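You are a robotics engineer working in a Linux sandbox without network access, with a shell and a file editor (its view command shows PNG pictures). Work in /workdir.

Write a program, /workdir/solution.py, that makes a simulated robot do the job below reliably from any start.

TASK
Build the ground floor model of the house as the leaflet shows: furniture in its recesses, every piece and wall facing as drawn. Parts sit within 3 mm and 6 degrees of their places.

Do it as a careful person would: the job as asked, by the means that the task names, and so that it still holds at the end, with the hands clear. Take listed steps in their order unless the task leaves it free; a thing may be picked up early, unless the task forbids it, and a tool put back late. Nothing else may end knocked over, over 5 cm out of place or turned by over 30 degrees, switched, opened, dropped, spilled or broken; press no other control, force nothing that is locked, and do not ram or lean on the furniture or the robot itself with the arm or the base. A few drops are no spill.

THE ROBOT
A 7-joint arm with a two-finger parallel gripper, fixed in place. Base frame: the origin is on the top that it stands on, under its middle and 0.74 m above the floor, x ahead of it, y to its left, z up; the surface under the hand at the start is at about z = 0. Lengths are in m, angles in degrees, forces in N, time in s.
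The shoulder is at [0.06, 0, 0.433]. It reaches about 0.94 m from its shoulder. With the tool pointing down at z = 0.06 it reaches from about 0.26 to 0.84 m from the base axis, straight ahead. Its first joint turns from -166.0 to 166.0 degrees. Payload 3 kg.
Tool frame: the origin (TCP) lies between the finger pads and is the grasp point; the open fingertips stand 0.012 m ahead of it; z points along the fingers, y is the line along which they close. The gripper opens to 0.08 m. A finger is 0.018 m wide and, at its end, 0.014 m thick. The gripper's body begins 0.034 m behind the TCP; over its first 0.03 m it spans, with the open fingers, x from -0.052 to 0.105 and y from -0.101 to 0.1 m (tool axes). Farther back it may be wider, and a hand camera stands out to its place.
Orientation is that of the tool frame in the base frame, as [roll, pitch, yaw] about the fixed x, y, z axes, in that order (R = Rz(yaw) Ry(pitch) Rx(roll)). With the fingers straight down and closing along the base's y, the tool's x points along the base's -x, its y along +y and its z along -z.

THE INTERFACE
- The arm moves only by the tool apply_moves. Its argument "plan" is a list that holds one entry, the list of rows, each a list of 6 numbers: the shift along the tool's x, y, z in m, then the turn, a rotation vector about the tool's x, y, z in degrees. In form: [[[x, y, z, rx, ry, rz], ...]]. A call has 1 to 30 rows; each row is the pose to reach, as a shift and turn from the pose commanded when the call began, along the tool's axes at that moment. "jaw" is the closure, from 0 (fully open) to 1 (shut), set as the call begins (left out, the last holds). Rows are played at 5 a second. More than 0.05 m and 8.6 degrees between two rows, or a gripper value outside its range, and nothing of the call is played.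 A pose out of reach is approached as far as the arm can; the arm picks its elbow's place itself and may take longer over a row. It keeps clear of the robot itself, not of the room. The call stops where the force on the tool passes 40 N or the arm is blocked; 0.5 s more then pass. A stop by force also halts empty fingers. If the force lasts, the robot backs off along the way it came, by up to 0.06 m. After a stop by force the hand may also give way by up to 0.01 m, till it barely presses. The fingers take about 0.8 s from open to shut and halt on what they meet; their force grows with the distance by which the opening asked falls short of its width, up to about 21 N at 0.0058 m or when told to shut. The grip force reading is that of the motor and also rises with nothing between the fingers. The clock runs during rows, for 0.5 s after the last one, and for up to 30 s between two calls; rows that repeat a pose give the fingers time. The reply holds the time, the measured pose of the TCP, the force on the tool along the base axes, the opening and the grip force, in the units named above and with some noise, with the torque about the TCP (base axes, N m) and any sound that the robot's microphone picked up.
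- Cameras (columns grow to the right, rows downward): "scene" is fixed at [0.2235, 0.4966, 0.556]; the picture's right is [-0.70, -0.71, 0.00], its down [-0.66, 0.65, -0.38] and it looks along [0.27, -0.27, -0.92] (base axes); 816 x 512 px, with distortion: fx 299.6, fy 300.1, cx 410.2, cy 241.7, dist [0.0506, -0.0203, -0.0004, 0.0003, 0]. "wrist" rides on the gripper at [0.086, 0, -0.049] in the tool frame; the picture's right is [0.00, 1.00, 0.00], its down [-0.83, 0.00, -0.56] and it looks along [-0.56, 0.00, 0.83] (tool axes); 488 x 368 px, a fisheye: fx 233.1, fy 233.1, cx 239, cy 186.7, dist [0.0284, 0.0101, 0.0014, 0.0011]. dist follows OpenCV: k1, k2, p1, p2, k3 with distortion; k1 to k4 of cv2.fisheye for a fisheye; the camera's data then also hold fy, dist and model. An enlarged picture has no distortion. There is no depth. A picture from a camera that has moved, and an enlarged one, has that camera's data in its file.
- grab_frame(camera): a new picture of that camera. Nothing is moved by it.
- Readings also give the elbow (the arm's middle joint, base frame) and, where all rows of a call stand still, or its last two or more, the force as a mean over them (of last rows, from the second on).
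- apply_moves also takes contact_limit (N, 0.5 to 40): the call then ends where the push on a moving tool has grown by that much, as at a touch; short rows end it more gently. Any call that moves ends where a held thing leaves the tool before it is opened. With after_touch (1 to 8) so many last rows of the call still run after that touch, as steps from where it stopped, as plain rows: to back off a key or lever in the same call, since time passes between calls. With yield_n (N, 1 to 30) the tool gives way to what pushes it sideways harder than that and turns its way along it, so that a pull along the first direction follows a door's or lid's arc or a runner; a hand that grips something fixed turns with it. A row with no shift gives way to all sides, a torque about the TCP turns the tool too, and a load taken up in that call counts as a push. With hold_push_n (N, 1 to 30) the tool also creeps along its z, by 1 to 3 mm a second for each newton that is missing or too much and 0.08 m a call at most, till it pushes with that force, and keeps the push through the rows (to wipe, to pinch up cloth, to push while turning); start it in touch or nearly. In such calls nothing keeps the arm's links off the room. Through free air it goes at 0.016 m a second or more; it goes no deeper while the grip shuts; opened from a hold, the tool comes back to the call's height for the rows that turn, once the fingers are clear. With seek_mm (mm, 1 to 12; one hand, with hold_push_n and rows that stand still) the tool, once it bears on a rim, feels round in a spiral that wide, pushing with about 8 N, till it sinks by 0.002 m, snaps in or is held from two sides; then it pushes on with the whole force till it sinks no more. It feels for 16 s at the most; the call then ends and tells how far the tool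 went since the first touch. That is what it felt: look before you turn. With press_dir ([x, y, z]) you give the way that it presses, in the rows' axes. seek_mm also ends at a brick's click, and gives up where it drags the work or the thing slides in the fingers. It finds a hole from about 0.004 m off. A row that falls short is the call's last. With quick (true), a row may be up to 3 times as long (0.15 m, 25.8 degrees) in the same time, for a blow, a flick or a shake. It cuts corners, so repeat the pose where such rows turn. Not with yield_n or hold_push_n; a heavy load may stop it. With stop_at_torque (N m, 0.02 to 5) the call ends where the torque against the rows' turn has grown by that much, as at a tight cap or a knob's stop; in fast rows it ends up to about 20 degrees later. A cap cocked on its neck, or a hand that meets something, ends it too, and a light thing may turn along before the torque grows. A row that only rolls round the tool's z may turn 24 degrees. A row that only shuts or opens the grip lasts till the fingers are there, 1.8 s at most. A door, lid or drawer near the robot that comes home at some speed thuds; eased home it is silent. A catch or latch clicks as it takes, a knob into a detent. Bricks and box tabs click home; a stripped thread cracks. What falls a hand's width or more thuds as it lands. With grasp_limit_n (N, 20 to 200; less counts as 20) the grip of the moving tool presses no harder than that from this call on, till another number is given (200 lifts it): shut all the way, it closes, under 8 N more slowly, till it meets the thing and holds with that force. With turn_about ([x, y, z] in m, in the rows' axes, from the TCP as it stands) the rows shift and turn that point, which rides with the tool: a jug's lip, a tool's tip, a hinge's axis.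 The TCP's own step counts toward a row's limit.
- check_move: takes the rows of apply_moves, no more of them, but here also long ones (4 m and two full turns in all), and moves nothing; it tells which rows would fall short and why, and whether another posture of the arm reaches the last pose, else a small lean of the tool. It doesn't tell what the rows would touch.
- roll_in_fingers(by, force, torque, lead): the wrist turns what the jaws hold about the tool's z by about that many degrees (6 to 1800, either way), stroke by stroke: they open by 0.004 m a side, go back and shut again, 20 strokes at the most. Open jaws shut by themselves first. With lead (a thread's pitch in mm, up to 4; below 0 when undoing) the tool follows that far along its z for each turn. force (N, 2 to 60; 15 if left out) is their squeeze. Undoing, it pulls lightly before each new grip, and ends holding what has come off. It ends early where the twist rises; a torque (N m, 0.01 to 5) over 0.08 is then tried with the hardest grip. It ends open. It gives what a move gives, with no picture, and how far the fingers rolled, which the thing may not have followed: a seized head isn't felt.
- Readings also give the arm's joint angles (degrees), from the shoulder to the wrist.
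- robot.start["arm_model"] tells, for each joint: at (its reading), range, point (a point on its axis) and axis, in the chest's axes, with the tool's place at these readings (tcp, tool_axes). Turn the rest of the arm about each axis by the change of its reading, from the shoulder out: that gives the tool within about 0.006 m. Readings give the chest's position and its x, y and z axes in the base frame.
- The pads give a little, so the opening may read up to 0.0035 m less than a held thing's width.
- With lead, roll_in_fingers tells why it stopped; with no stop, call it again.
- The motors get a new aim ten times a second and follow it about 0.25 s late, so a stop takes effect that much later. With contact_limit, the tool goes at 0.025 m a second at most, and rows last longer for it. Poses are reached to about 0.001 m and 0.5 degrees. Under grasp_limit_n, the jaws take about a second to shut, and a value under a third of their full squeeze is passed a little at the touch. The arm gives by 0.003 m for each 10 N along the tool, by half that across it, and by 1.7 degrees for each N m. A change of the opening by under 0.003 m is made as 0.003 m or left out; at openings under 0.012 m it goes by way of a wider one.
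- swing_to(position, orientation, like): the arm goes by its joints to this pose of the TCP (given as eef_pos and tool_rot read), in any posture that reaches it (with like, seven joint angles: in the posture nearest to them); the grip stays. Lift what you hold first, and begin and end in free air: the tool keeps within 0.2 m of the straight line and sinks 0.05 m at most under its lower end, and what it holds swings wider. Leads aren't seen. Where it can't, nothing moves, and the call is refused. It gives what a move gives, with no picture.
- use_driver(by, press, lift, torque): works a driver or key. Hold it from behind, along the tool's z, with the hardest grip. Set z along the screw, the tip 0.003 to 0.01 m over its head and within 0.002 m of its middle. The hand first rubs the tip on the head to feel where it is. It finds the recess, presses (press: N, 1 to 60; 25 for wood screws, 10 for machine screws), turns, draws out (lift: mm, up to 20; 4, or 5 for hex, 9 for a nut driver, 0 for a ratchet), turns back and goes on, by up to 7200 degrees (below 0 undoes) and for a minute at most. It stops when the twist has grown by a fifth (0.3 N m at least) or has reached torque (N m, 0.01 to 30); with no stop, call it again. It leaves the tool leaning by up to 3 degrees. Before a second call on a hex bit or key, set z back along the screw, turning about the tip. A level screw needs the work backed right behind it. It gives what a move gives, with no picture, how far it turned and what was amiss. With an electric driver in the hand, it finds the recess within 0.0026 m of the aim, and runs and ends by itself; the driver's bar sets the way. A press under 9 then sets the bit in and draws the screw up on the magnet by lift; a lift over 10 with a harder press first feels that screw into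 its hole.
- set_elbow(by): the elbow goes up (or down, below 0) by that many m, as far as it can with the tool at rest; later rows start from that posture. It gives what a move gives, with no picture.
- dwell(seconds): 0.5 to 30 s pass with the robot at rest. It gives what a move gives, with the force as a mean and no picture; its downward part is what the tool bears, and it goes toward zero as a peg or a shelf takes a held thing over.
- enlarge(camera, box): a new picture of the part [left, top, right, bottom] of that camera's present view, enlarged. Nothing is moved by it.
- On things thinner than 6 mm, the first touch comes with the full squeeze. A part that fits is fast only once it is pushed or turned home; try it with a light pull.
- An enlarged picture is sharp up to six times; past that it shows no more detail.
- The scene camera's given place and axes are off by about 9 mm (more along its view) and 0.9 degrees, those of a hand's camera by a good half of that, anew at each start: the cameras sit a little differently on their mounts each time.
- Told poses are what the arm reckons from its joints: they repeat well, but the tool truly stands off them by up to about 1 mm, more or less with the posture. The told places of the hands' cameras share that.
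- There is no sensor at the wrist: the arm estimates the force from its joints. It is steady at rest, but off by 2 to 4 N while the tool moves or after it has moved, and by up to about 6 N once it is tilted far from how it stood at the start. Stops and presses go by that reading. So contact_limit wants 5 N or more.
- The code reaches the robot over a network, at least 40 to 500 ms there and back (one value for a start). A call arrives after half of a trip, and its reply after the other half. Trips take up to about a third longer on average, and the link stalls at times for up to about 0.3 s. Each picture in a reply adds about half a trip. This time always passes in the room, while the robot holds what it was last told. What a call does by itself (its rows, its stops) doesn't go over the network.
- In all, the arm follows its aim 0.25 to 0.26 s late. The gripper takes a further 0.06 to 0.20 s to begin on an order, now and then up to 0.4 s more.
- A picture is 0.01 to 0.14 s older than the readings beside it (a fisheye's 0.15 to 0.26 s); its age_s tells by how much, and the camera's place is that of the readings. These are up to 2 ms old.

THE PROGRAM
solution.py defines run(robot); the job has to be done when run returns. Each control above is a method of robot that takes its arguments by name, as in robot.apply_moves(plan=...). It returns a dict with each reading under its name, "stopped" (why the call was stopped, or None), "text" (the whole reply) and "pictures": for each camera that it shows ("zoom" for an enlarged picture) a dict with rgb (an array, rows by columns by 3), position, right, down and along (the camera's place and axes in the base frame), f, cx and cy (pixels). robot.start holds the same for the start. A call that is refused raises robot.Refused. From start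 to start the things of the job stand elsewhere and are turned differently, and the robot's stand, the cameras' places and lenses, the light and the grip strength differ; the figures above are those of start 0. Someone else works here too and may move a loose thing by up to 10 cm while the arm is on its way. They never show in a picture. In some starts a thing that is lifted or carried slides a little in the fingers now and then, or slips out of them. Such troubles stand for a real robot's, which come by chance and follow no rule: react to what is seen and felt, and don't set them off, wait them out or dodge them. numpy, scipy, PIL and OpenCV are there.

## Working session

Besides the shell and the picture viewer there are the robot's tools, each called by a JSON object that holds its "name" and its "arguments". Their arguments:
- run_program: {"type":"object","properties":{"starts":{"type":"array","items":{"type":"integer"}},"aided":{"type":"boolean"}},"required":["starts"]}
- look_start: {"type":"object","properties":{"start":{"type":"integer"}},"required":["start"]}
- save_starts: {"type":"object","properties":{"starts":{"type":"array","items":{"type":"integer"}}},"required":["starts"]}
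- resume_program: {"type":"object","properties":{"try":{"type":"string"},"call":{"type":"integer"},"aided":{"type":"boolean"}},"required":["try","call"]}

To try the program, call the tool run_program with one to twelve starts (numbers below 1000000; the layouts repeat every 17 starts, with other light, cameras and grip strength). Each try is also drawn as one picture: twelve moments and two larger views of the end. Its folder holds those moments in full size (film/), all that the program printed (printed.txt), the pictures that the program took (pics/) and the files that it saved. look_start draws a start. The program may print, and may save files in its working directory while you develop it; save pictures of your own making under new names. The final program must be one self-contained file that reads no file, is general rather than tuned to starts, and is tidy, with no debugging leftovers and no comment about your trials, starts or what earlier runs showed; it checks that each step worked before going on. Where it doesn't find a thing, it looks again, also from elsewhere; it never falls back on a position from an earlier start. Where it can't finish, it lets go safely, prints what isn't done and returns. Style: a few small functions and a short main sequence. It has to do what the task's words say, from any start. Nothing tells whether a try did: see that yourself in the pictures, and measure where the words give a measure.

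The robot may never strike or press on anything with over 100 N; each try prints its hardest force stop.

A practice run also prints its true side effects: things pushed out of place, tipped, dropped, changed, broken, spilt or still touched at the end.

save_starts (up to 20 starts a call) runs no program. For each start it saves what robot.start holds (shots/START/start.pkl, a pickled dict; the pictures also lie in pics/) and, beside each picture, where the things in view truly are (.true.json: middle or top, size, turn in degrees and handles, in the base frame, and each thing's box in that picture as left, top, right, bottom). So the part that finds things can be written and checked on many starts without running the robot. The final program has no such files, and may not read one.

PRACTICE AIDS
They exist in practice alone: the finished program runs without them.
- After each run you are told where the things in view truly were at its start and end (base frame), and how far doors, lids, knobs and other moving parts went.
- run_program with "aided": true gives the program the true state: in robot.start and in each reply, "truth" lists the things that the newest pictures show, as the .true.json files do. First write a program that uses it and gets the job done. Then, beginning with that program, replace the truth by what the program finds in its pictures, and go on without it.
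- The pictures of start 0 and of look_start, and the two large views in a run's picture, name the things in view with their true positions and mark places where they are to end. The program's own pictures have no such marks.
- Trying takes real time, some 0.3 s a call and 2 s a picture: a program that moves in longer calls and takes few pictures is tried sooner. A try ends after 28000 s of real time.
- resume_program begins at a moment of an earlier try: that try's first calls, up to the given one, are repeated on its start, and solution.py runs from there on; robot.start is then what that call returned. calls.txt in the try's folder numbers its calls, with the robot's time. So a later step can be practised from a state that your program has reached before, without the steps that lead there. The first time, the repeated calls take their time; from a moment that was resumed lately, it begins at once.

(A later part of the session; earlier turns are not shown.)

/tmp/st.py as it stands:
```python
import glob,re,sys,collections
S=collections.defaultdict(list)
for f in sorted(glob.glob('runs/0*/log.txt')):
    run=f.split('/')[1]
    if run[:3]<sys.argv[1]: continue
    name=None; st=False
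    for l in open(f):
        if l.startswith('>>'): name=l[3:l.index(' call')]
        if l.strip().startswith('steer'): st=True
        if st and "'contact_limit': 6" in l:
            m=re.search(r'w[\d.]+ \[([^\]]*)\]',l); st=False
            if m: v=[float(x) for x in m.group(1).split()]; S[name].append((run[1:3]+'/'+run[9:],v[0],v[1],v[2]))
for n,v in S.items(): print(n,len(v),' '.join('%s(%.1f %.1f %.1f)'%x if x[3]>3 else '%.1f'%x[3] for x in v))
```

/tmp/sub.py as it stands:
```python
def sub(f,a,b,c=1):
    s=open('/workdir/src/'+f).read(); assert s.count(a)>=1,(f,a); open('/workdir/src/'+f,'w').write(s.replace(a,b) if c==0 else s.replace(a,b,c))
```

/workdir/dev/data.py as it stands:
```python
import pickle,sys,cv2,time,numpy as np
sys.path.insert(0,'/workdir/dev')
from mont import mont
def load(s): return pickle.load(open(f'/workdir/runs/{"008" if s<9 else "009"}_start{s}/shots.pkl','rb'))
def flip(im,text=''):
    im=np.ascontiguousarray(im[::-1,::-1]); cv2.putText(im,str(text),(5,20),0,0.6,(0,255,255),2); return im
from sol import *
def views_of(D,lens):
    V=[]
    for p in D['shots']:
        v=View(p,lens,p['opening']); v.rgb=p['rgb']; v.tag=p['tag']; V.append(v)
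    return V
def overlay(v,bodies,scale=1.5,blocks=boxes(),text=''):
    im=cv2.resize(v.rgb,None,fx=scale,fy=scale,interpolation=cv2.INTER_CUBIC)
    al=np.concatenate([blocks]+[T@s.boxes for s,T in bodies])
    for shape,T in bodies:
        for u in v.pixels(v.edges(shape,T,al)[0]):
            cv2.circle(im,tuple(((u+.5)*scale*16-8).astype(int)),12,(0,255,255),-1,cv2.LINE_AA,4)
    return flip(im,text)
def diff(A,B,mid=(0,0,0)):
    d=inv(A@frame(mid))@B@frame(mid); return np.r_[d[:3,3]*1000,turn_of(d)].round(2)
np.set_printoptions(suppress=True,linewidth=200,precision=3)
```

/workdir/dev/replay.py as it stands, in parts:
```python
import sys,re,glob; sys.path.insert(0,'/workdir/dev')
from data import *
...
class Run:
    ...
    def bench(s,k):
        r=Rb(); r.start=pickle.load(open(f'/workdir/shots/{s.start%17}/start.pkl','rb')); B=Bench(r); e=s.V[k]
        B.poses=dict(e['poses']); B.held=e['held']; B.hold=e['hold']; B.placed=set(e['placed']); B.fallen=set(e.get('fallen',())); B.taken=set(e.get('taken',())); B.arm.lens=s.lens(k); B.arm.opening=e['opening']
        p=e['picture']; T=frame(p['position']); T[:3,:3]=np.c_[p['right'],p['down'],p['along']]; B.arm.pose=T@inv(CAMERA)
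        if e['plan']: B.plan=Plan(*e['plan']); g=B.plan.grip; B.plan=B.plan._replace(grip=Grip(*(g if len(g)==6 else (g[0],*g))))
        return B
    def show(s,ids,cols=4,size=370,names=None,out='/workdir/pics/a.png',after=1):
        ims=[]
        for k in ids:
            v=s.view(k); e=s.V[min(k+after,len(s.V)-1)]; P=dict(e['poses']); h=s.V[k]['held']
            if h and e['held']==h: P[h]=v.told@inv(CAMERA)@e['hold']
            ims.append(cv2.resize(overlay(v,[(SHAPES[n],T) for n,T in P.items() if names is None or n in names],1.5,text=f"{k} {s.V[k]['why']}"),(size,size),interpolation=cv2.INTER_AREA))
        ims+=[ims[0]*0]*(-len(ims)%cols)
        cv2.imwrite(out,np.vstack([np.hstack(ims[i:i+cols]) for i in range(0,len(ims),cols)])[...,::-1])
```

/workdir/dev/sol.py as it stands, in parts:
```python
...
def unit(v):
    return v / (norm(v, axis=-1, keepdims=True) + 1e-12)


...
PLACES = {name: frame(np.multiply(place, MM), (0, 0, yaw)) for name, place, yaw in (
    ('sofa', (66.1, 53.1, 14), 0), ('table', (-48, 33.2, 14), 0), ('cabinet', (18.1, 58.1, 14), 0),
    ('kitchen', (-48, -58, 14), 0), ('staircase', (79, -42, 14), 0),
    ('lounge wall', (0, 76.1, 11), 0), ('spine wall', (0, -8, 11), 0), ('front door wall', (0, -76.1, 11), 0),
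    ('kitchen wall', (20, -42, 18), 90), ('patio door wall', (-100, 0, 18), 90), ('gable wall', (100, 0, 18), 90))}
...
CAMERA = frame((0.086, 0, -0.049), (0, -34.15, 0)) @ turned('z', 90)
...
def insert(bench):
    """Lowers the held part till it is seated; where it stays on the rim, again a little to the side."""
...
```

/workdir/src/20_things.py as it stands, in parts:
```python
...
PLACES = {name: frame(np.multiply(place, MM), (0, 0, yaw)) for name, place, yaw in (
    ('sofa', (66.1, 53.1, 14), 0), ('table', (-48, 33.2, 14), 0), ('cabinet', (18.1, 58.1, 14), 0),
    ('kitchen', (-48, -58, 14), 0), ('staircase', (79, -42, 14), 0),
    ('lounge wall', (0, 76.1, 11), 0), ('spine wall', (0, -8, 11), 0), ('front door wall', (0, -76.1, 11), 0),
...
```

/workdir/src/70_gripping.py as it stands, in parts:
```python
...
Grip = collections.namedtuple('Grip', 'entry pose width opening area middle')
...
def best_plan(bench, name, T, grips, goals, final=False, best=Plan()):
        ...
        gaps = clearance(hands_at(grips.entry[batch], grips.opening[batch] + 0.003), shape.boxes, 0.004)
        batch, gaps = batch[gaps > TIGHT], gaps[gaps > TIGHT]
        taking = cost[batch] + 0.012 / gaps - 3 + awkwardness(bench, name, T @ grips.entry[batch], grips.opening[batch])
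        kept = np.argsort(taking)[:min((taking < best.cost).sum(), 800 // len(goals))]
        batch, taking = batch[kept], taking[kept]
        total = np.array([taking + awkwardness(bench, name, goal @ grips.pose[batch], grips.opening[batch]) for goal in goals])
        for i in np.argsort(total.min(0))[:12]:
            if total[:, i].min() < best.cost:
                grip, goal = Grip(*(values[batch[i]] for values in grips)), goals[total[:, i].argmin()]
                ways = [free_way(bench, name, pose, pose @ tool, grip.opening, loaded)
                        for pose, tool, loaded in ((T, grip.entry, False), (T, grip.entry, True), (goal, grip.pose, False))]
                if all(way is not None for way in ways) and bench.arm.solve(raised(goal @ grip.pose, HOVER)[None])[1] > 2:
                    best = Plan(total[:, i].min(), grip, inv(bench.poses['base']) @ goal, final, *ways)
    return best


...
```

```bash
cd /workdir && grep -A26 ">> spine" runs/021_start31/log.txt | cut -c1-150; echo; sed -n '/>> kitchen call/,/>> lounge/p' runs/021_start39/log.txt | grep -v "'jaw'\|contact_limit': 7" | cut -c1-150
```

```text
>> spine wall call 320 real 844
  recognise spine wall [70, 71] 0.43 0.32 [205.1 345.7  39.9] yaw -12.6 tilt 0.1
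  plan spine wall final c5.0 tilt 0 0 w6.0 o13.0 a359 [-30.   0.  56.] in [ 0. -0. 50.] up [ 0.  0. 50.] 13s
    #330 apply_moves {'jaw': 0.7125} F [-0.3, -1.5, 1.5] w22.7   
    fit approach spine wall v [72] q 0.86 [ 0.  -0.4  1.  -0.5 -0.  -0.1]
    fit approach spine wall v [72, 70, 71] q 0.82 [ 0.  -0.2 -0.  -0.2 -0.  -0.1]
    #337 apply_moves {'contact_limit': 8} F [-1.4, 1.9, 1.4] w22.7   
    #338 apply_moves {'jaw': 1.0} F [0.1, 0.9, 0.3] w5.8   
    fit sight spine wall v [73] q 0.68 [ 1.1 -0.3  0.1 -0.1 -1.  -0.3]
    fit sight base v [73] q 0.77 [ 0.4  0.6  0.  -0.  -0.   0. ]
    #342 apply_moves {'contact_limit': 7} F [0.0, 0.3, 0.5] w5.8 [-0.8  1.2 14.8  0.4 -1.2  0.1]  
    fit sight spine wall v [74] q 0.72 [-1.1 -0.1  0.5  0.   0.9  0. ]
    fit sight base v [74] q 0.74 [-0.5 -0.2  0.  -0.   0.   0. ]
    #344 apply_moves {'contact_limit': 7} F [0.2, 0.6, 0.4] w5.8 [ 2.2 -0.2 13.8  0.  -1.7  0.1]  
    steer [ 0.1 -0.2  0.2  0.  -0.2  0.1]
    #346 apply_moves {'contact_limit': 6} F [1.5, -0.5, 1.5] w5.8 [ 2.2  0.7  7.2  0.1 -1.7  0.1]  
    #348 apply_moves {'contact_limit': 6} F [0.5, -0.6, 2.7] w5.8 [-0.8 -0.1  0.7  0.1 -0.1 -0.2] stopped in row 8: touch 
    #349 apply_moves {'jaw': 0.8375} F [-0.5, -1.0, 2.4] w12.6   
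    fit is_seated base v [75, 76] q 0.75 [ 0.3 -0.2  0.  -0.   0.   0. ]
    fit best is_seated spine wall v [75, 76] q 0.84 [-0.3 -0.   0.2 -0.  -0.   0.2]
  seated True
== spine wall None cpu 15
>> front door wall call 356 real 941
  recognise front door wall [77, 78] 0.31 0.22 [194.  297.2  39.8] yaw -12.6 tilt 0.1
  recognise front door wall [77, 78, 79] 0.31 0.23 [194.1 297.2  39.8] yaw -12.7 tilt 0.1
  plan front door wall final c5.4 tilt 0 0 w6.0 o13.0 a280 [30.  0. 56.] in [-0.  0. 50.] up [ 0.  0. 50.] 20s
    #368 apply_moves {'jaw': 0.7125} F [0.8, 0.2, 0.1] w22.7   

>> kitchen call 171 real 478
  plan kitchen final c2.1 tilt 1 0 w68.0 o75.0 a359 [ 0.  0. 24.] in [ 1. -0. 50.] up [ 0.  0. 50.] 6s
    fit approach kitchen v [39] q 0.70 [ 0.1 -0.8 -0.3 -1.5  0.3 -0.1]
    fit approach kitchen v [39, 18, 19] q 0.65 [ 0.1 -0.2  0.1 -0.3  0.2  0. ]
    #179 apply_moves {'contact_limit': 8} F [0.3, -1.5, -0.3] w80.0   
    fit sight kitchen v [40] q 0.73 [ 0.3 -0.3 -0.3  0.2  0.   0. ]
    fit sight base v [40] q 0.76 [ 0.4  0.1 -0.   0.   0.  -0. ]
    fit sight kitchen v [41] q 0.73 [-0.1 -0.7 -0.1 -0.5  0.1  0.1]
    fit sight base v [41] q 0.78 [ 0.   0.3  0.  -0.   0.  -0. ]
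    steer [-0.2  0.2  0.3 -0.3 -0.2  0.1]
    #191 apply_moves {'contact_limit': 6} F [-0.5, -1.8, 0.8] w67.4 [-0.6 -0.4  3.1 -0.3 -0.2  0.2] stopped in row 6: touch 
    fit sight kitchen v [42] q 0.68 [0.  0.  0.  0.  0.  0.1]
    fit sight base v [42] q 0.77 [-0.1 -0.2  0.  -0.   0.   0. ]
    steer [-0.2  0.1  0.2 -0.   0.2 -0.2]
    #198 apply_moves {'contact_limit': 6} F [-1.1, -1.3, 1.3] w67.4 [ 0.  -0.2  3.4 -0.   0.2 -0.2] stopped in row 4: touch 
    fit sight kitchen v [43] q 0.69 [ 0.   0.   0.1 -0.1  0.   0.1]
    fit sight base v [43] q 0.78 [ 0.2  0.1  0.  -0.   0.  -0. ]
    steer [-0.2  0.  -0.3  0.2 -0.2 -0.1]
    #206 apply_moves {'contact_limit': 6} F [1.0, -1.9, 1.0] w67.4 [-1.1  0.2  3.6  0.1 -0.2 -0.1] stopped in row 5: touch 
    fit sight kitchen v [44] q 0.70 [ 0.   0.  -0.  -0.1 -0.   0. ]
    fit sight base v [44] q 0.78 [-0.1 -0.  -0.  -0.   0.   0.1]
    steer [ 0.2 -0.2 -0.1 -0.2  0.2 -0.1]
    #212 apply_moves {'contact_limit': 6} F [1.4, -2.0, 1.2] w67.4 [-0.5  0.7  4.3 -0.2  0.2 -0.1] stopped in row 4: touch 
    fit sight kitchen v [45] q 0.73 [-0.   0.  -0.1  0.2 -0.   0. ]
    fit sight base v [45] q 0.77 [ 0.1 -0.1 -0.  -0.  -0.  -0. ]
    steer [ 0.3  0.3 -0.2  0.4 -0.2 -0.1]
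    #221 apply_moves {'contact_limit': 6} F [-0.1, -1.3, 0.0] w67.4 [ 0.1 -0.6  0.1  0.3 -0.2 -0.1] stopped in row 6: touch 
    fit is_seated base v [46] q 0.62 [ 0.1  0.3  0.3 -0.   0.  -0. ]
    fit best is_seated kitchen v [46] q 0.72 [ 0.  -0.3  0.5 -0.9 -0.1 -0.3]
  seated True
== kitchen None cpu 7
>> staircase call 224 real 568
  plan staircase PARK c18.5 tilt 53 52 w26.0 o42.0 a83 [ 0. 22. 36.] in [17. 15. 45.] up [ 0.  0. 50.] 18s
    fit approach staircase v [47] q 0.79 [-0.4  0.2  0.5  0.1 -0.1  0.2]
    fit approach staircase v [47, 14, 15] q 0.61 [-0.  -0.  -0.1 -0.  -0.3  0. ]
    #229 apply_moves {'contact_limit': 8} F [-1.1, 1.3, 1.1] w52.4   
    fit sight staircase v [48] q 0.75 [-0.7 -2.   1.6 -1.7  0.2 -0.2]
    fit sight staircase v [49] q 0.78 [-0.1 -0.3  0.2 -0.3  0.1 -0.1]
    #237 apply_moves {'contact_limit': 6} F [-1.4, 0.4, 2.2] w25.6 [ 0.6  0.1  1.8 -0.1 -0.2 -0.1] stopped in row 13: touch 
== staircase None cpu 18
>> staircase call 239 real 636
  recognise staircase [50, 51] 0.48 0.34 [ 13.2 446.9  26.3] yaw -0.2 tilt 0.3
  seated False
  plan staircase final c3.1 tilt 0 0 w26.0 o33.0 a339 [ 0.  0. 22.] in [ 0.  0. 50.] up [ 0.  0. 50.] 1s
    fit approach staircase v [52] q 0.84 [ 0.   0.  -0.4  0.6 -0.1 -0.1]
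    fit approach staircase v [52, 50, 51] q 0.71 [-0.1 -0.1 -0.3 -0.   0.1  0.1]
    #251 apply_moves {'contact_limit': 8} F [0.1, 0.5, 0.2] w41.6   
    fit sight staircase v [53] q 0.78 [-0.5 -0.5  0.5 -0.7  0.  -0. ]
    fit sight base v [53] q 0.68 [-0.9 -0.1 -0.   0.  -0.   0. ]
    fit sight staircase v [54] q 0.86 [ 0.  -0.2 -0.  -0.4 -0.  -0. ]
    fit sight base v [54] q 0.71 [ 0.  -0.6  0.   0.   0.   0.1]
    steer [ 0.   0.3  0.  -0.4 -0.1  0.1]
    #264 apply_moves {'contact_limit': 6} F [-1.8, -2.8, 1.7] w25.6 [-0.2  0.5  3.4 -0.4 -0.1  0.2] stopped in row 4: touch 
    fit sight staircase v [55] q 0.86 [-0.   0.1 -0.   0.  -0.  -0. ]
    fit sight base v [55] q 0.69 [ 0.1  0.3  0.   0.   0.  -0. ]
    steer [ 0.1  0.2  0.3  0.1  0.1 -0.4]
    #270 apply_moves {'contact_limit': 6} F [-0.6, -3.4, 0.9] w25.6 [ 0.3  0.4  3.2  0.   0.1 -0.3] stopped in row 4: touch 
    fit sight staircase v [56] q 0.86 [ 0. -0. -0. -0. -0. -0.]
    fit sight base v [56] q 0.72 [ 0.  -0.1 -0.   0.   0.  -0. ]
    steer [-0.1 -0.2  0.4  0.   0.1  0.2]
    #278 apply_moves {'contact_limit': 6} F [0.1, -0.8, 2.1] w25.6 [-1.1 -0.1  5.   0.   0.1  0.2] stopped in row 4: touch 
    fit sight staircase v [57] q 0.86 [-0.  -0.1  0.1 -0.1 -0.  -0. ]
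    fit sight base v [57] q 0.72 [-0.   0.4  0.   0.   0.   0. ]
    steer [-0.1  0.2 -0.1 -0.1  0.1  0.1]
    #284 apply_moves {'contact_limit': 6} F [-0.8, -1.6, 2.1] w25.6 [-0.5  1.2  4.2  0.   0.1  0.1] stopped in row 4: touch 
    fit sight staircase v [58] q 0.86 [ 0. -0.  0. -0. -0. -0.]
    fit sight base v [58] q 0.70 [ 0.  -0.4 -0.   0.  -0.   0.1]
    steer [ 0.   0.  -0.6  0.2 -0.3  0. ]
    #290 apply_moves {'contact_limit': 6} F [-0.5, -1.1, 2.5] w25.6 [ 0.1 -0.6  1.3  0.1 -0.3  0. ] stopped in row 6: touch 
    fit is_seated base v [59] q 0.69 [ 0.   0.1  0.1 -0.   0.  -0.2]
    fit best is_seated staircase v [59] q 0.76 [ 0.1 -0.6  0.6 -1.6 -0.   0.2]
  seated True
== staircase None cpu 4
>> lounge wall call 293 real 737
```

```bash
cd /workdir && dev/lg 021_start31 | sed -n '/>> cabinet/,/>> kitchen call/p' | grep -v "contact_limit': [78]"
```

```text
>> cabinet call 132 real 393
  plan cabinet final c1.8 tilt 0 0 w12.8 o19.8 a312 [ 0.  0. 49.] in [ 0. -0. 50.] up [ 0.  0. 50.] 4s
    #139 apply_moves {} F [-0.8, -0.4, 2.2] w0.0 [ 0.9 -0.3 80.2  0.  -0.4  0.1] stopped in row 13: the held thing left the tool; the commanded pose is now the measured o
  !! put the arm was stopped on its way
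  !! install the arm was stopped on its way
  recognise cabinet [33, 34] 0.45 0.32 [558.5 244.3  26.2] yaw -0.3 tilt 92.5
  find_again cabinet True [515. 314. 143.] cpu 4
>> cabinet call 149 real 434
  seated False
  plan cabinet PARK c16.6 tilt 17 75 w15.8 o22.8 a112 [ 0. 12. 51.] in [  0. -15.  48.] up [ 0.  0. 50.] 6s
    #163 apply_moves {'contact_limit': 6} F [-0.6, 0.4, 4.8] w15.1 [ 0.2 -0.2  0.5 -0.2 -0.   0.2] stopped in row 13: touch 
== cabinet None cpu 8
  seated False
  seated True
  review: missing ['sofa', 'cabinet', 'kitchen', 'staircase', 'lounge wall', 'spine wall', 'front door wall', 'kitchen wall', 'patio door wall', 'gable wall']
>> sofa call 171 real 492
  recognise sofa [40, 41] 0.36 0.28 [562.8 309.   32.2] yaw 0.1 tilt 2.1
  seated True
== sofa None cpu 2
>> cabinet call 178 real 504
  recognise cabinet [42, 43] 0.37 0.26 [505.3  25.2  29.3] yaw -92.1 tilt 0.1
  seated False
  plan cabinet final c2.1 tilt 0 0 w12.8 o19.8 a316 [ 2.  0. 49.] in [ 0.  0. 50.] up [ 0.  0. 50.] 1s
    #205 apply_moves {'contact_limit': 6} F [-0.3, 0.6, 0.4] w12.6 [ 0.1 -0.   3.1  0.1  0.2 -0.2] stopped in row 6: touch 
    #212 apply_moves {'contact_limit': 6} F [-0.1, -0.5, 1.1] w12.6 [ 0.9 -0.1  4.2 -0.3 -0.2 -0.1] stopped in row 4: touch 
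    #220 apply_moves {'contact_limit': 6} F [0.6, -0.5, 3.0] w12.6 [-0.9  0.3  0.5  0.2  0.1 -0. ] stopped in row 7: touch 
  seated True
== cabinet None cpu 3
>> kitchen call 223 real 582
```

```bash
cd /workdir && cat > /tmp/b1.py <<'E'
import sys; sys.path.insert(0,'/workdir/dev')
from replay import *
import matplotlib
E
cat > /tmp/b1.py <<'E'
import sys; sys.path.insert(0,'/workdir/dev')
from replay import *
rows=[]
for d in sorted(glob.glob('runs/018*')+glob.glob('runs/02*')):
    try: R=Run(d[5:])
    except Exception: continue
    k=None
    for l in R.text.split('\n'):
        m=re.match(r'\s+fit sight base v \[(\d+)\]',l)
        if m: k=int(m[1])
        m=re.match(r"\s+#\d+ apply_moves \{'contact_limit': 6\}.*w[\d.]+ \[(.*?)\]",l)
        if m and k is not None:
            e=R.V[k]; n=e['held']; o=np.array(m[1].split(),float)
            if 'wall' not in n:
                B=R.bench(k); cam=(inv(B.hold)@CAMERA)[:3,3]; g=inv(PLACES[n])@B.plan.goal
                rows.append((n,R.start,o,unit(cam[:2]),g[0,0]))
            k=None
pickle.dump(rows,open('/tmp/rows.pkl','wb'))
W=300; ims=[]
for mode in (0,1):
  row=[]
  for n in ['sofa','table','cabinet','kitchen','staircase']:
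    im=np.full((W,W,3),255,np.uint8); P=lambda p:(int(W/2+p[0]*80),int(W/2-p[1]*80))
    cv2.rectangle(im,P((-.8,-.8)),P((.8,.8)),(180,180,180)); cv2.drawMarker(im,P((0,0)),(0,0,0)); cv2.putText(im,n+[' base',' cam=+x'][mode],(5,15),0,.5,(0,0,0))
    for m,s,o,c,g in rows:
        if m!=n: continue
        p=o[:2]*np.sign(g) if mode==0 else np.array([o[:2]@c,o[:2]@[-c[1],c[0]]])
        cv2.circle(im,P(p),4,(0,160,0) if o[2]<2.8 else (0,0,255),-1)
    row.append(im)
  ims.append(np.hstack(row))
cv2.imwrite('pics/a.png',np.vstack(ims))
E
python3 /tmp/b1.py
```

```text
(no output)
```

View /workdir/pics/a.png

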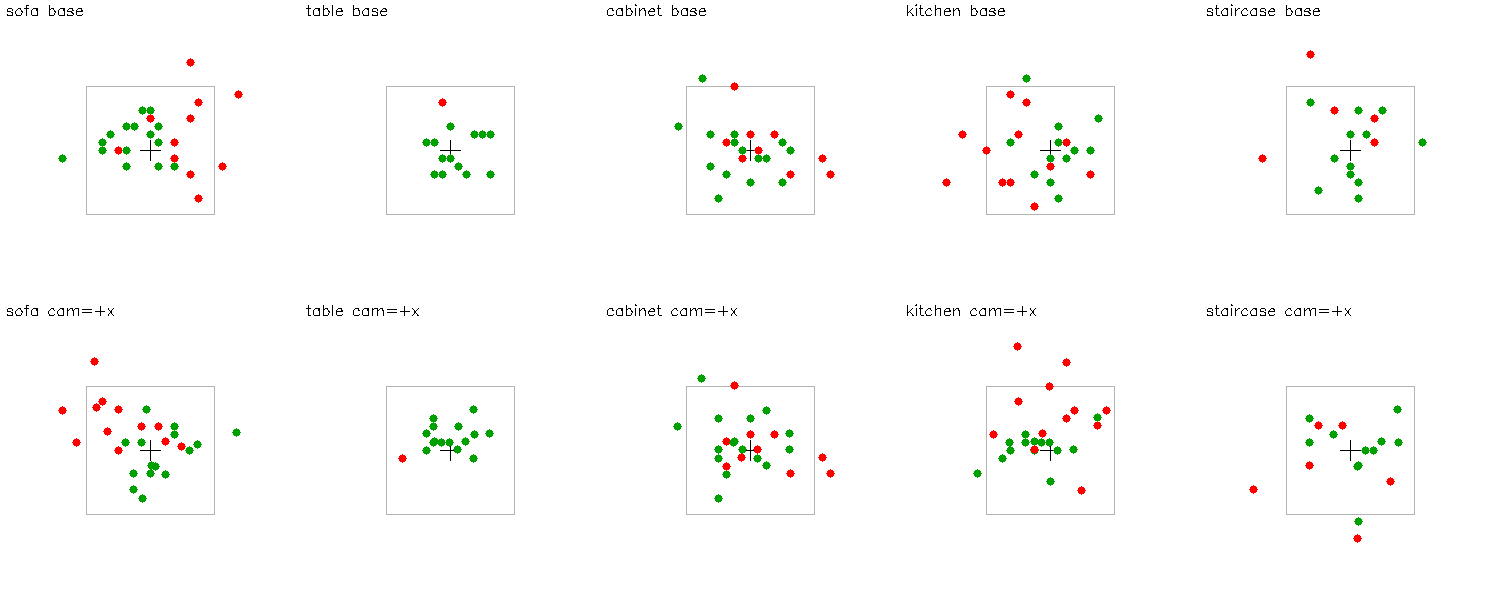

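```bash
cd /workdir && python3 - <<'E'
import sys; sys.path.insert(0,'/tmp')
from sub import sub
sub('20_things.py',"('sofa', (66.1, 53.1, 14), 0), ('table', (-48, 33.2, 14), 0), ('cabinet', (18.1, 58.1, 14), 0),","('sofa', (65.8, 53.1, 14), 0), ('table', (-47.9, 33.1, 14), 0), ('cabinet', (18, 58.1, 14), 0),")
sub('20_things.py',"('kitchen', (-48, -58, 14), 0), ('staircase', (79, -42, 14), 0),","('kitchen', (-47.8, -58, 14), 0), ('staircase', (79, -42.1, 14), 0),")
E
./build log
```

```text
(no output)
```

{"name": "run_program", "arguments": {"starts": [44,45,50,54,55,57]}}

```text
start 44: the program ran to its end; ended at 1442 s after 440 calls; force stops 0; side effects: none; picture: runs/022_start44/film.png
truly, at the start (base frame, m): model base middle [0.467, 0.317, 0.009], turned -179.0 degrees; front door wall middle [0.127, 0.294, 0.04], turned 0.0 degrees; spine wall middle [0.127, 0.344, 0.04], turned 0.0 degrees; lounge wall middle [0.127, 0.394, 0.04], turned 0.0 degrees; kitchen wall middle [0.755, 0.3, 0.036], turned 0.0 degrees; patio door wall middle [0.755, 0.35, 0.036], turned 0.0 degrees; gable wall middle [0.755, 0.4, 0.036], turned 0.0 degrees; model table middle [0.232, 0.244, 0.023], turned 144.0 degrees; model kitchen middle [0.317, 0.12, 0.017], turned 77.0 degrees; model cabinet middle [0.728, 0.252, 0.037], turned -143.0 degrees; model sofa middle [0.719, 0.126, 0.017], turned 85.0 degrees; model staircase middle [0.783, 0.152, 0.031], turned 158.0 degrees; parts board middle [0.127, 0.289, 0.009], turned 0.0 degrees; leaflet middle [0.502, 0.561, 0.133], turned 6.0 degrees
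truly, at the end (base frame, m): model base middle [0.467, 0.317, 0.009], turned -179.0 degrees; front door wall middle [0.466, 0.393, 0.043], turned -179.0 degrees; spine wall middle [0.467, 0.325, 0.043], turned -179.0 degrees; lounge wall middle [0.469, 0.241, 0.043], turned -179.0 degrees; kitchen wall middle [0.447, 0.359, 0.046], turned -89.0 degrees; patio door wall middle [0.567, 0.319, 0.046], turned -89.0 degrees; gable wall middle [0.367, 0.315, 0.046], turned -89.0 degrees; model table middle [0.515, 0.285, 0.029], turned -179.0 degrees; model kitchen middle [0.513, 0.376, 0.031], turned 1.0 degrees; model cabinet middle [0.45, 0.259, 0.043], turned -179.0 degrees; model sofa middle [0.402, 0.264, 0.031], turned -179.0 degrees; model staircase middle [0.387, 0.358, 0.04], turned -180.0 degrees; leaflet middle [0.502, 0.561, 0.133], turned 6.0 degrees; parts board middle [0.755, 0.295, 0.009], turned 0.0 degrees
The ground floor is built.

start 45: the program ran to its end; ended at 2098 s after 670 calls; force stops 0; side effects: none; picture: runs/022_start45/film.png
truly, at the start (base frame, m): model base middle [0.484, 0.242, 0.009], turned 0.0 degrees; front door wall middle [0.178, 0.315, 0.04], turned 6.0 degrees; spine wall middle [0.173, 0.365, 0.04], turned 6.0 degrees; lounge wall middle [0.168, 0.415, 0.04], turned 6.0 degrees; kitchen wall middle [0.753, 0.306, 0.036], turned -2.0 degrees; patio door wall middle [0.754, 0.356, 0.036], turned -2.0 degrees; gable wall middle [0.755, 0.406, 0.036], turned -2.0 degrees; model table middle [0.126, 0.23, 0.023], turned 6.0 degrees; model kitchen middle [0.271, 0.217, 0.025], turned -74.0 degrees; model cabinet middle [0.782, 0.233, 0.037], turned 76.0 degrees; model sofa middle [0.771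, 0.16, 0.021], turned -30.0 degrees; model staircase middle [0.878, 0.157, 0.031], turned -136.0 degrees; leaflet middle [0.48, 0.563, 0.133], turned -1.0 degrees; parts board middle [0.178, 0.311, 0.009], turned 6.0 degrees
truly, at the end (base frame, m): model base middle [0.484, 0.242, 0.009], turned 0.0 degrees; front door wall middle [0.485, 0.166, 0.043], turned 1.0 degrees; spine wall middle [0.485, 0.234, 0.043], turned 0.0 degrees; lounge wall middle [0.484, 0.318, 0.043], turned 0.0 degrees; kitchen wall middle [0.505, 0.2, 0.046], turned 91.0 degrees; patio door wall middle [0.385, 0.241, 0.046], turned 91.0 degrees; gable wall middle [0.585, 0.243, 0.046], turned 91.0 degrees; model table middle [0.436, 0.274, 0.029], turned 1.0 degrees; model kitchen middle [0.436, 0.183, 0.031], turned -180.0 degrees; model cabinet middle [0.501, 0.3, 0.043], turned 0.0 degrees; model sofa middle [0.549, 0.296, 0.031], turned 1.0 degrees; model staircase middle [0.563, 0.2, 0.04], turned 0.0 degrees; parts board middle [0.178, 0.311, 0.009], turned 6.0 degrees; parts board middle [0.753, 0.301, 0.009], turned -2.0 degrees; leaflet middle [0.48, 0.563, 0.133], turned -1.0 degrees
sofa: the arm was stopped on its way
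sofa: the hand is empty
sofa: it has slipped out of the fingers
sofa: the arm was stopped on its way
sofa: it has slipped out of the fingers
The ground floor is built.

start 50: the program ran to its end; ended at 1446 s after 447 calls; force stops 0; side effects: none; picture: runs/022_start50/film.png
truly, at the start (base frame, m): model base middle [0.479, 0.293, 0.009], turned 89.0 degrees; front door wall middle [0.204, 0.301, 0.04], turned -12.0 degrees; spine wall middle [0.215, 0.35, 0.04], turned -12.0 degrees; lounge wall middle [0.225, 0.399, 0.04], turned -12.0 degrees; kitchen wall middle [0.784, 0.318, 0.036], turned 4.0 degrees; patio door wall middle [0.78, 0.368, 0.036], turned 4.0 degrees; gable wall middle [0.777, 0.417, 0.036], turned 4.0 degrees; model table middle [0.128, 0.236, 0.023], turned -12.0 degrees; model kitchen middle [0.285, 0.232, 0.025], turned -70.0 degrees; model cabinet middle [0.766, 0.142, 0.009], turned -76.0 degrees; model sofa middle [0.817, 0.194, 0.025], turned -177.0 degrees; model staircase middle [0.644, 0.108, 0.026], turned 49.0 degrees
truly, at the end (base frame, m): model base middle [0.479, 0.293, 0.009], turned 89.0 degrees; front door wall middle [0.555, 0.292, 0.043], turned 89.0 degrees; spine wall middle [0.487, 0.294, 0.043], turned 89.0 degrees; lounge wall middle [0.403, 0.295, 0.043], turned 89.0 degrees; kitchen wall middle [0.521, 0.313, 0.046], turned 179.0 degrees; patio door wall middle [0.477, 0.194, 0.046], turned 179.0 degrees; gable wall middle [0.481, 0.393, 0.046], turned 179.0 degrees; model table middle [0.444, 0.246, 0.029], turned -91.0 degrees; model kitchen middle [0.536, 0.244, 0.031], turned -91.0 degrees; model cabinet middle [0.422, 0.313, 0.043], turned 89.0 degrees; model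 sofa middle [0.427, 0.361, 0.031], turned 89.0 degrees; model staircase middle [0.523, 0.372, 0.04], turned 88.0 degrees; leaflet middle [0.517, 0.566, 0.133], turned 1.0 degrees; parts board middle [0.784, 0.313, 0.009], turned 4.0 degrees; parts board middle [0.203, 0.296, 0.009], turned -12.0 degrees
The ground floor is built.

start 54: the program ran to its end; ended at 1273 s after 403 calls; force stops 0; side effects: none; picture: runs/022_start54/film.png
truly, at the start (base frame, m): model base middle [0.524, 0.083, 0.009], turned 49.0 degrees; front door wall middle [0.749, 0.316, 0.04], turned -126.0 degrees; spine wall middle [0.789, 0.287, 0.04], turned -126.0 degrees; lounge wall middle [0.83, 0.258, 0.04], turned -126.0 degrees; kitchen wall middle [0.31, -0.12, 0.036], turned -135.0 degrees; patio door wall middle [0.345, -0.156, 0.036], turned -135.0 degrees; gable wall middle [0.381, -0.191, 0.036], turned -135.0 degrees; model table middle [0.719, 0.412, 0.023], turned -126.0 degrees; model kitchen middle [0.608, 0.278, 0.025], turned 133.0 degrees; model cabinet middle [0.288, 0.084, 0.029], turned -148.0 degrees; model sofa middle [0.208, 0.107, 0.017], turned -174.0 degrees; model staircase middle [0.269, -0.033, 0.034], turned -50.0 degrees; parts board middle [0.307, -0.117, 0.009], turned -135.0 degrees; leaflet middle [0.741, -0.062, 0.133], turned -132.0 degrees
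truly, at the end (base frame, m): model base middle [0.524, 0.083, 0.009], turned 49.0 degrees; front door wall middle [0.581, 0.033, 0.043], turned 49.0 degrees; spine wall middle [0.53, 0.078, 0.043], turned 49.0 degrees; lounge wall middle [0.467, 0.133, 0.043], turned 49.0 degrees; kitchen wall middle [0.569, 0.071, 0.046], turned 139.0 degrees; patio door wall middle [0.458, 0.008, 0.046], turned 138.0 degrees; gable wall middle [0.59, 0.158, 0.046], turned 139.0 degrees; model table middle [0.467, 0.068, 0.029], turned -131.0 degrees; model kitchen middle [0.536, 0.009, 0.031], turned -131.0 degrees; model cabinet middle [0.492, 0.135, 0.043], turned 49.0 degrees; model sofa middle [0.528, 0.167, 0.031], turned 48.0 degrees; model staircase middle [0.607, 0.114, 0.04], turned 49.0 degrees; parts board middle [0.307, -0.117, 0.009], turned -135.0 degrees; leaflet middle [0.741, -0.062, 0.133], turned -132.0 degrees
The ground floor is built.

start 55: the program did not end by itself; ended at 986 s after 339 calls; force stops 0; side effects: none; picture: runs/022_start55/film.png
truly, at the start (base frame, m): model base middle [0.478, 0.248, 0.009], turned -75.0 degrees; front door wall middle [0.157, 0.309, 0.04], turned -7.0 degrees; spine wall middle [0.163, 0.358, 0.04], turned -7.0 degrees; lounge wall middle [0.17, 0.408, 0.04], turned -7.0 degrees; kitchen wall middle [0.743, 0.305, 0.036], turned -1.0 degrees; patio door wall middle [0.744, 0.355, 0.036], turned -1.0 degrees; gable wall middle [0.745, 0.405, 0.036], turned -1.0 degrees; model table middle [0.087, 0.237, 0.023], turned -7.0 degrees; model kitchen middle [0.237, 0.192, 0.025], turned 44.0 degrees; model cabinet middle [0.657, 0.141, 0.029], turned -128.0 degrees; model sofa middle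 [0.772, 0.257, 0.025], turned 122.0 degrees; model staircase middle [0.852, 0.211, 0.034], turned -88.0 degrees; leaflet middle [0.464, 0.569, 0.133], turned -3.0 degrees; parts board middle [0.156, 0.304, 0.009], turned -7.0 degrees
truly, at the end (base frame, m): model base middle [0.478, 0.248, 0.009], turned -75.0 degrees; front door wall middle [0.404, 0.228, 0.043], turned -75.0 degrees; spine wall middle [0.47, 0.245, 0.043], turned -75.0 degrees; lounge wall middle [0.551, 0.268, 0.043], turned -75.0 degrees; kitchen wall middle [0.442, 0.217, 0.046], turned 15.0 degrees; patio door wall middle [0.744, 0.355, 0.036], turned -1.0 degrees; gable wall middle [0.745, 0.405, 0.036], turned -1.0 degrees; model table middle [0.497, 0.303, 0.029], turned -75.0 degrees; model kitchen middle [0.409, 0.279, 0.031], turned 105.0 degrees; model cabinet middle [0.538, 0.245, 0.043], turned -75.0 degrees; model sofa middle [0.546, 0.199, 0.031], turned -75.0 degrees; model staircase middle [0.458, 0.161, 0.04], turned -75.0 degrees; parts board middle [0.742, 0.3, 0.009], turned -1.0 degrees; leaflet middle [0.464, 0.569, 0.133], turned -3.0 degrees

start 57: the program ran to its end; ended at 1263 s after 418 calls; force stops 0; side effects: none; picture: runs/022_start57/film.png
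truly, at the start (base frame, m): model base middle [0.497, 0.292, 0.009], turned 78.0 degrees; front door wall middle [0.12, 0.305, 0.04], turned 1.0 degrees; spine wall middle [0.119, 0.355, 0.04], turned 1.0 degrees; lounge wall middle [0.119, 0.405, 0.04], turned 1.0 degrees; kitchen wall middle [0.767, 0.297, 0.036], turned 1.0 degrees; patio door wall middle [0.766, 0.347, 0.036], turned 1.0 degrees; gable wall middle [0.766, 0.397, 0.036], turned 1.0 degrees; model table middle [0.278, 0.259, 0.015], turned 91.0 degrees; model kitchen middle [0.302, 0.08, 0.017], turned -33.0 degrees; model cabinet middle [0.722, 0.094, 0.029], turned -39.0 degrees; model sofa middle [0.767, 0.252, 0.025], turned -93.0 degrees; model staircase middle [0.884, 0.197, 0.034], turned 104.0 degrees; leaflet middle [0.462, 0.576, 0.133], turned 2.0 degrees; parts board middle [0.12, 0.3, 0.009], turned 1.0 degrees
truly, at the end (base frame, m): model base middle [0.497, 0.292, 0.009], turned 78.0 degrees; front door wall middle [0.572, 0.276, 0.043], turned 78.0 degrees; spine wall middle [0.505, 0.291, 0.043], turned 78.0 degrees; lounge wall middle [0.423, 0.308, 0.043], turned 78.0 degrees; kitchen wall middle [0.542, 0.303, 0.046], turned 168.0 degrees; patio door wall middle [0.476, 0.194, 0.046], turned 168.0 degrees; gable wall middle [0.518, 0.391, 0.046], turned 168.0 degrees; model table middle [0.455, 0.252, 0.029], turned 78.0 degrees; model kitchen middle [0.544, 0.233, 0.031], turned -102.0 degrees; model cabinet middle [0.444, 0.321, 0.043], turned 78.0 degrees; model sofa middle [0.459, 0.368, 0.031], turned 78.0 degrees; model staircase middle [0.555, 0.361, 0.04], turned 78.0 degrees; leaflet middle [0.462, 0.576, 0.133], turned 2.0 degrees; parts board middle [0.767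, 0.292, 0.009], turned 1.0 degrees; parts board middle [0.12, 0.3, 0.009], turned 1.0 degrees
The ground floor is built.
```

{"name": "run_program", "arguments": {"starts": [55,58,60], "aided": true}}

```text
start 55: the program ran to its end; ended at 1127 s after 398 calls; force stops 0; side effects: none; picture: runs/023_start55/film.png
truly, at the start (base frame, m): model base middle [0.478, 0.248, 0.009], turned -75.0 degrees; front door wall middle [0.157, 0.309, 0.04], turned -7.0 degrees; spine wall middle [0.163, 0.358, 0.04], turned -7.0 degrees; lounge wall middle [0.17, 0.408, 0.04], turned -7.0 degrees; kitchen wall middle [0.743, 0.305, 0.036], turned -1.0 degrees; patio door wall middle [0.744, 0.355, 0.036], turned -1.0 degrees; gable wall middle [0.745, 0.405, 0.036], turned -1.0 degrees; model table middle [0.087, 0.237, 0.023], turned -7.0 degrees; model kitchen middle [0.237, 0.192, 0.025], turned 44.0 degrees; model cabinet middle [0.657, 0.141, 0.029], turned -128.0 degrees; model sofa middle [0.772, 0.257, 0.025], turned 122.0 degrees; model staircase middle [0.852, 0.211, 0.034], turned -88.0 degrees; leaflet middle [0.464, 0.569, 0.133], turned -3.0 degrees; parts board middle [0.156, 0.304, 0.009], turned -7.0 degrees
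truly, at the end (base frame, m): model base middle [0.478, 0.248, 0.009], turned -75.0 degrees; front door wall middle [0.405, 0.228, 0.043], turned -75.0 degrees; spine wall middle [0.47, 0.246, 0.043], turned -75.0 degrees; lounge wall middle [0.551, 0.268, 0.043], turned -75.0 degrees; kitchen wall middle [0.443, 0.218, 0.046], turned 15.0 degrees; patio door wall middle [0.452, 0.344, 0.046], turned 15.0 degrees; gable wall middle [0.504, 0.151, 0.046], turned 15.0 degrees; model table middle [0.497, 0.303, 0.029], turned -75.0 degrees; model kitchen middle [0.409, 0.279, 0.031], turned 105.0 degrees; model cabinet middle [0.538, 0.246, 0.043], turned -75.0 degrees; model sofa middle [0.546, 0.198, 0.031], turned -75.0 degrees; model staircase middle [0.457, 0.161, 0.04], turned -75.0 degrees; parts board middle [0.156, 0.304, 0.009], turned -7.0 degrees; leaflet middle [0.464, 0.569, 0.133], turned -3.0 degrees; parts board middle [0.742, 0.3, 0.009], turned -1.0 degrees
The ground floor is built.

start 58: the program ran to its end; ended at 1445 s after 481 calls; force stops 0; side effects: none; picture: runs/023_start58/film.png
truly, at the start (base frame, m): model base middle [0.37, 0.288, 0.009], turned -89.0 degrees; front door wall middle [0.037, 0.311, 0.04], turned 0.0 degrees; spine wall middle [0.037, 0.361, 0.04], turned 0.0 degrees; lounge wall middle [0.037, 0.411, 0.04], turned 0.0 degrees; kitchen wall middle [0.662, 0.314, 0.036], turned -2.0 degrees; patio door wall middle [0.663, 0.364, 0.036], turned -2.0 degrees; gable wall middle [0.665, 0.414, 0.036], turned -2.0 degrees; model table middle [0.189, 0.089, 0.015], turned 85.0 degrees; model kitchen middle [0.098, 0.231, 0.025], turned 0.0 degrees; model cabinet middle [0.591, 0.105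, 0.029], turned 7.0 degrees; model sofa middle [0.663, 0.155, 0.02], turned -139.0 degrees; model staircase middle [0.782, 0.148, 0.013], turned -131.0 degrees; leaflet middle [0.398, 0.561, 0.133], turned -2.0 degrees; parts board middle [0.037, 0.306, 0.009], turned 0.0 degrees
truly, at the end (base frame, m): model base middle [0.37, 0.288, 0.009], turned -89.0 degrees; front door wall middle [0.295, 0.287, 0.043], turned -89.0 degrees; spine wall middle [0.363, 0.288, 0.043], turned -89.0 degrees; lounge wall middle [0.447, 0.289, 0.043], turned -89.0 degrees; kitchen wall middle [0.329, 0.267, 0.046], turned 1.0 degrees; patio door wall middle [0.369, 0.388, 0.046], turned 1.0 degrees; gable wall middle [0.373, 0.188, 0.046], turned 1.0 degrees; model table middle [0.402, 0.337, 0.029], turned 91.0 degrees; model kitchen middle [0.312, 0.335, 0.031], turned 91.0 degrees; model cabinet middle [0.429, 0.271, 0.043], turned -89.0 degrees; model sofa middle [0.425, 0.222, 0.031], turned -89.0 degrees; model staircase middle [0.33, 0.208, 0.04], turned -89.0 degrees; leaflet middle [0.398, 0.561, 0.133], turned -2.0 degrees; parts board middle [0.661, 0.309, 0.009], turned -2.0 degrees
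The ground floor is built.

start 60: the program ran to its end; ended at 1227 s after 416 calls; force stops 0; side effects: none; picture: runs/023_start60/film.png
truly, at the start (base frame, m): model base middle [0.424, 0.24, 0.009], turned 3.0 degrees; front door wall middle [0.124, 0.318, 0.04], turned 3.0 degrees; spine wall middle [0.121, 0.368, 0.04], turned 3.0 degrees; lounge wall middle [0.118, 0.418, 0.04], turned 3.0 degrees; kitchen wall middle [0.705, 0.3, 0.036], turned 0.0 degrees; patio door wall middle [0.705, 0.35, 0.036], turned 0.0 degrees; gable wall middle [0.705, 0.4, 0.036], turned 0.0 degrees; model table middle [0.222, 0.255, 0.023], turned 27.0 degrees; model kitchen middle [0.249, 0.09, 0.017], turned -28.0 degrees; model cabinet middle [0.707, 0.141, 0.029], turned -164.0 degrees; model sofa middle [0.588, 0.086, 0.017], turned 133.0 degrees; model staircase middle [0.818, 0.247, 0.034], turned 69.0 degrees; leaflet middle [0.467, 0.575, 0.133], turned 2.0 degrees; parts board middle [0.124, 0.313, 0.009], turned 3.0 degrees; parts board middle [0.705, 0.295, 0.009], turned 0.0 degrees
truly, at the end (base frame, m): model base middle [0.424, 0.24, 0.009], turned 3.0 degrees; front door wall middle [0.428, 0.164, 0.043], turned 3.0 degrees; spine wall middle [0.425, 0.232, 0.043], turned 3.0 degrees; lounge wall middle [0.421, 0.316, 0.043], turned 3.0 degrees; kitchen wall middle [0.447, 0.199, 0.046], turned 93.0 degrees; patio door wall middle [0.324, 0.235, 0.046], turned 93.0 degrees; gable wall middle [0.525, 0.245, 0.046], turned 93.0 degrees; model table middle [0.375, 0.27, 0.029], turned 3.0 degrees; model kitchen middle [0.38, 0.18, 0.031], turned -177.0 degrees; model cabinet middle [0.439, 0.299, 0.043], turned 3.0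 degrees; model sofa middle [0.487, 0.296, 0.031], turned 3.0 degrees; model staircase middle [0.505, 0.202, 0.04], turned 2.0 degrees; parts board middle [0.705, 0.295, 0.009], turned 0.0 degrees; parts board middle [0.124, 0.313, 0.009], turned 3.0 degrees
The ground floor is built.
```

```bash
cd /workdir; grep "MEM\|^>>" runs/023_start58/log.txt | cut -c1-80 | paste -sd' ' | fold -w 200; tail -qn1 runs/023*/log.txt
```

```text
MEM start max 103 rss 102 MEM combined max 147 rss 132 MEM hidden max 164 rss 165 MEM hidden max 221 rss 221 MEM distinct max 237 rss 215 MEM hidden max 288 rss 288 MEM distinct max 337 rss 265 MEM di
stinct max 424 rss 350 MEM survey max 434 rss 292 >> sofa call 94 real 192 MEM install max 434 rss 273 >> table call 121 real 242 MEM install max 434 rss 314 >> table call 138 real 294 MEM install max
 434 rss 314 >> cabinet call 169 real 354 MEM install max 434 rss 354 >> kitchen call 195 real 410 MEM skewed max 457 rss 433 MEM install max 457 rss 366 >> staircase call 215 real 471 MEM install max
 460 rss 404 >> staircase call 232 real 528 MEM distinct max 476 rss 476 MEM install max 484 rss 404 >> lounge wall call 265 real 624 MEM install max 493 rss 493 >> spine wall call 295 real 698 MEM hi
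dden max 509 rss 509 MEM hidden max 543 rss 544 MEM grip_costs max 562 rss 563 MEM install max 562 rss 563 >> front door wall call 338 real 794 MEM hidden max 584 rss 585 MEM hidden max 619 rss 619 ME
M grip_costs max 646 rss 646 MEM install max 646 rss 646 >> kitchen wall call 377 real 902 MEM hidden max 680 rss 680 MEM hidden max 707 rss 707 MEM grips_of max 736 rss 736 MEM grip_costs max 757 rss
 757 MEM install max 757 rss 757 >> patio door wall call 407 real 999 MEM hidden max 778 rss 778 MEM hidden max 805 rss 806 MEM distinct max 828 rss 829 MEM install max 837 rss 813 >> gable wall call 
441 real 1099 MEM hidden max 858 rss 858 MEM house max 892 rss 860 MEM install max 892 rss 860
real 935 cpu 179 mem 893
real 1224 cpu 208 mem 898
real 982 cpu 184 mem 895
```

```bash
cd /workdir && python3 - <<'E'
import sys; sys.path.insert(0,'/tmp')
from sub import sub
sub('70_gripping.py',"Grip(*(values[batch[i]] for values in grips))","Grip(*(values[batch[i]].copy() for values in grips))")
E
./build log; dev/lg 022_start45 | sed -n '/>> sofa/,/>> table/p' | grep -v "contact_limit': [78]" | cut -c1-200; python3 /tmp/st.py 022 | head -5;  python3 /tmp/st.py 023 | head -5; grep -c "!!" runs/023*/log.txt
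```

```text
>> sofa call 106 real 270
  plan sofa final c3.8 tilt 13 0 w48.0 o55.0 a276 [ 0.  0. 22.] in [ -1. -12.  49.] up [ 0.  0. 50.] 4s
    #114 apply_moves {} F [0.9, -0.5, -0.7] w6.5 [ 219.  -133.9   97.    12.2    3.5  -31.1] stopped in row 6: the held thing left the tool; the commanded pose is now the
  !! put the arm was stopped on its way
  !! install the arm was stopped on its way
  !! put the hand is empty
  !! empty_hand the hand is empty
  recognise sofa [29, 30] 0.11 0.10 [ 557.2 -131.5   21.9] yaw -178.1 tilt 24.6
  recognise sofa [31, 32] 0.14 0.13 [ 432.  -140.2   31.5] yaw -150.3 tilt 122.0
  recognise sofa [33, 34] 0.12 0.11 [ 508.2 -130.4   22.2] yaw 1.5 tilt 160.5
  find_again sofa False [506.   8. 102.] cpu 8
>> sofa call 141 real 332
  mount [-1.6 -7.4 -9.9 -0.2 -0.2  0.2] cast [4.79 0.19 0.34] base [483.1 241.7   0.1  -0.    0.    0.4]
  recognise sofa [47, 48] 0.33 0.22 [741.2 125.3  13.1] yaw -6.0 tilt 89.6
  recognise sofa [47, 48, 49] 0.29 0.23 [741.  125.4  13. ] yaw -6.1 tilt 89.5
  seated False
  plan sofa PARK c15.0 tilt 29 60 w48.0 o55.0 a148 [ 0. 12. 28.] in [ -3. -24.  44.] up [ 0.  0. 50.] 6s
    #218 apply_moves {'contact_limit': 6} F [2.6, 0.5, 1.0] w47.4 [ 0.1  0.3  1.  -0.2 -0.3 -0.1] stopped in row 14: touch 
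== sofa None cpu 50
  review: missing ['sofa', 'table', 'cabinet', 'kitchen', 'staircase', 'lounge wall', 'spine wall', 'front door wall', 'kitchen wall', 'patio door wall', 'gable wall']
>> sofa call 224 real 507
  recognise sofa [55, 56] 0.29 0.23 [536.2   6.4  16.9] yaw -91.6 tilt 1.1
  recognise sofa [55, 56, 57] 0.27 0.20 [536.3   6.5  16.7] yaw -91.7 tilt 0.8
  seated False
  plan sofa final c4.6 tilt 1 0 w8.0 o15.0 a216 [ 2. 10. 32.] in [ 1.  0. 50.] up [ 0.  0. 50.] 1s
    #246 apply_moves {} F [1.3, 1.8, 0.2] w0.0 [ 0.7  0.2 79.1 -0.2 -0.4  0.1] stopped in row 21: the held thing left the tool; the commanded pose is now the measured on 
  !! put the arm was stopped on its way
  !! install the arm was stopped on its way
  recognise sofa [61, 62] 0.29 0.24 [547.6 298.4  34.7] yaw -0.6 tilt 2.2
  recognise sofa [61, 62, 63] 0.30 0.21 [547.4 298.5  34.6] yaw -0.8 tilt 1.3
  find_again sofa True [552. 305. 126.] cpu 6
>> sofa call 266 real 570
  seated False
  plan sofa final c4.8 tilt 1 0 w8.0 o15.0 a216 [ 0. 10. 32.] in [ 1. -0. 50.] up [ 0.  0. 50.] 1s
    #283 apply_moves {'contact_limit': 6} F [1.3, 0.7, 1.6] w7.5 [ 0.1  0.3  1.2 -0.2  0.2 -0.1] stopped in row 6: touch 
  seated True
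== sofa None cpu 3
  seated True
  review: missing ['table', 'cabinet', 'kitchen', 'staircase', 'lounge wall', 'spine wall', 'front door wall', 'kitchen wall', 'patio door wall', 'gable wall']
>> table call 293 real 615
sofa 12 1.3 1.2 2.1 1.3 1.3 22/57(-0.1 0.0 4.8) 22/57(0.8 -0.6 4.7) 2.1 1.3 23/58(-0.2 0.0 4.4) 1.5 1.1
table 9 0.8 1.4 0.5 0.6 1.5 0.9 0.9 1.0 0.8
cabinet 9 -0.1 0.1 1.1 0.3 0.2 0.9 0.7 0.7 0.3
kitchen 13 0.5 22/45(0.3 -0.5 3.2) 22/45(0.4 0.0 3.8) 1.3 22/50(-0.0 -0.5 3.9) 22/50(0.9 -0.1 3.8) 0.9 1.0 0.7 0.0 0.9 1.3 0.5
staircase 9 0.8 1.8 0.7 1.1 1.5 0.9 1.2 0.8 1.5
sofa 4 1.3 23/58(-0.2 0.0 4.4) 1.5 1.1
table 3 0.9 1.0 0.8
cabinet 3 0.7 0.7 0.3
kitchen 3 0.9 1.3 0.5
staircase 3 1.2 0.8 1.5
runs/023_start55/log.txt:0
runs/023_start58/log.txt:0
runs/023_start60/log.txt:0
```

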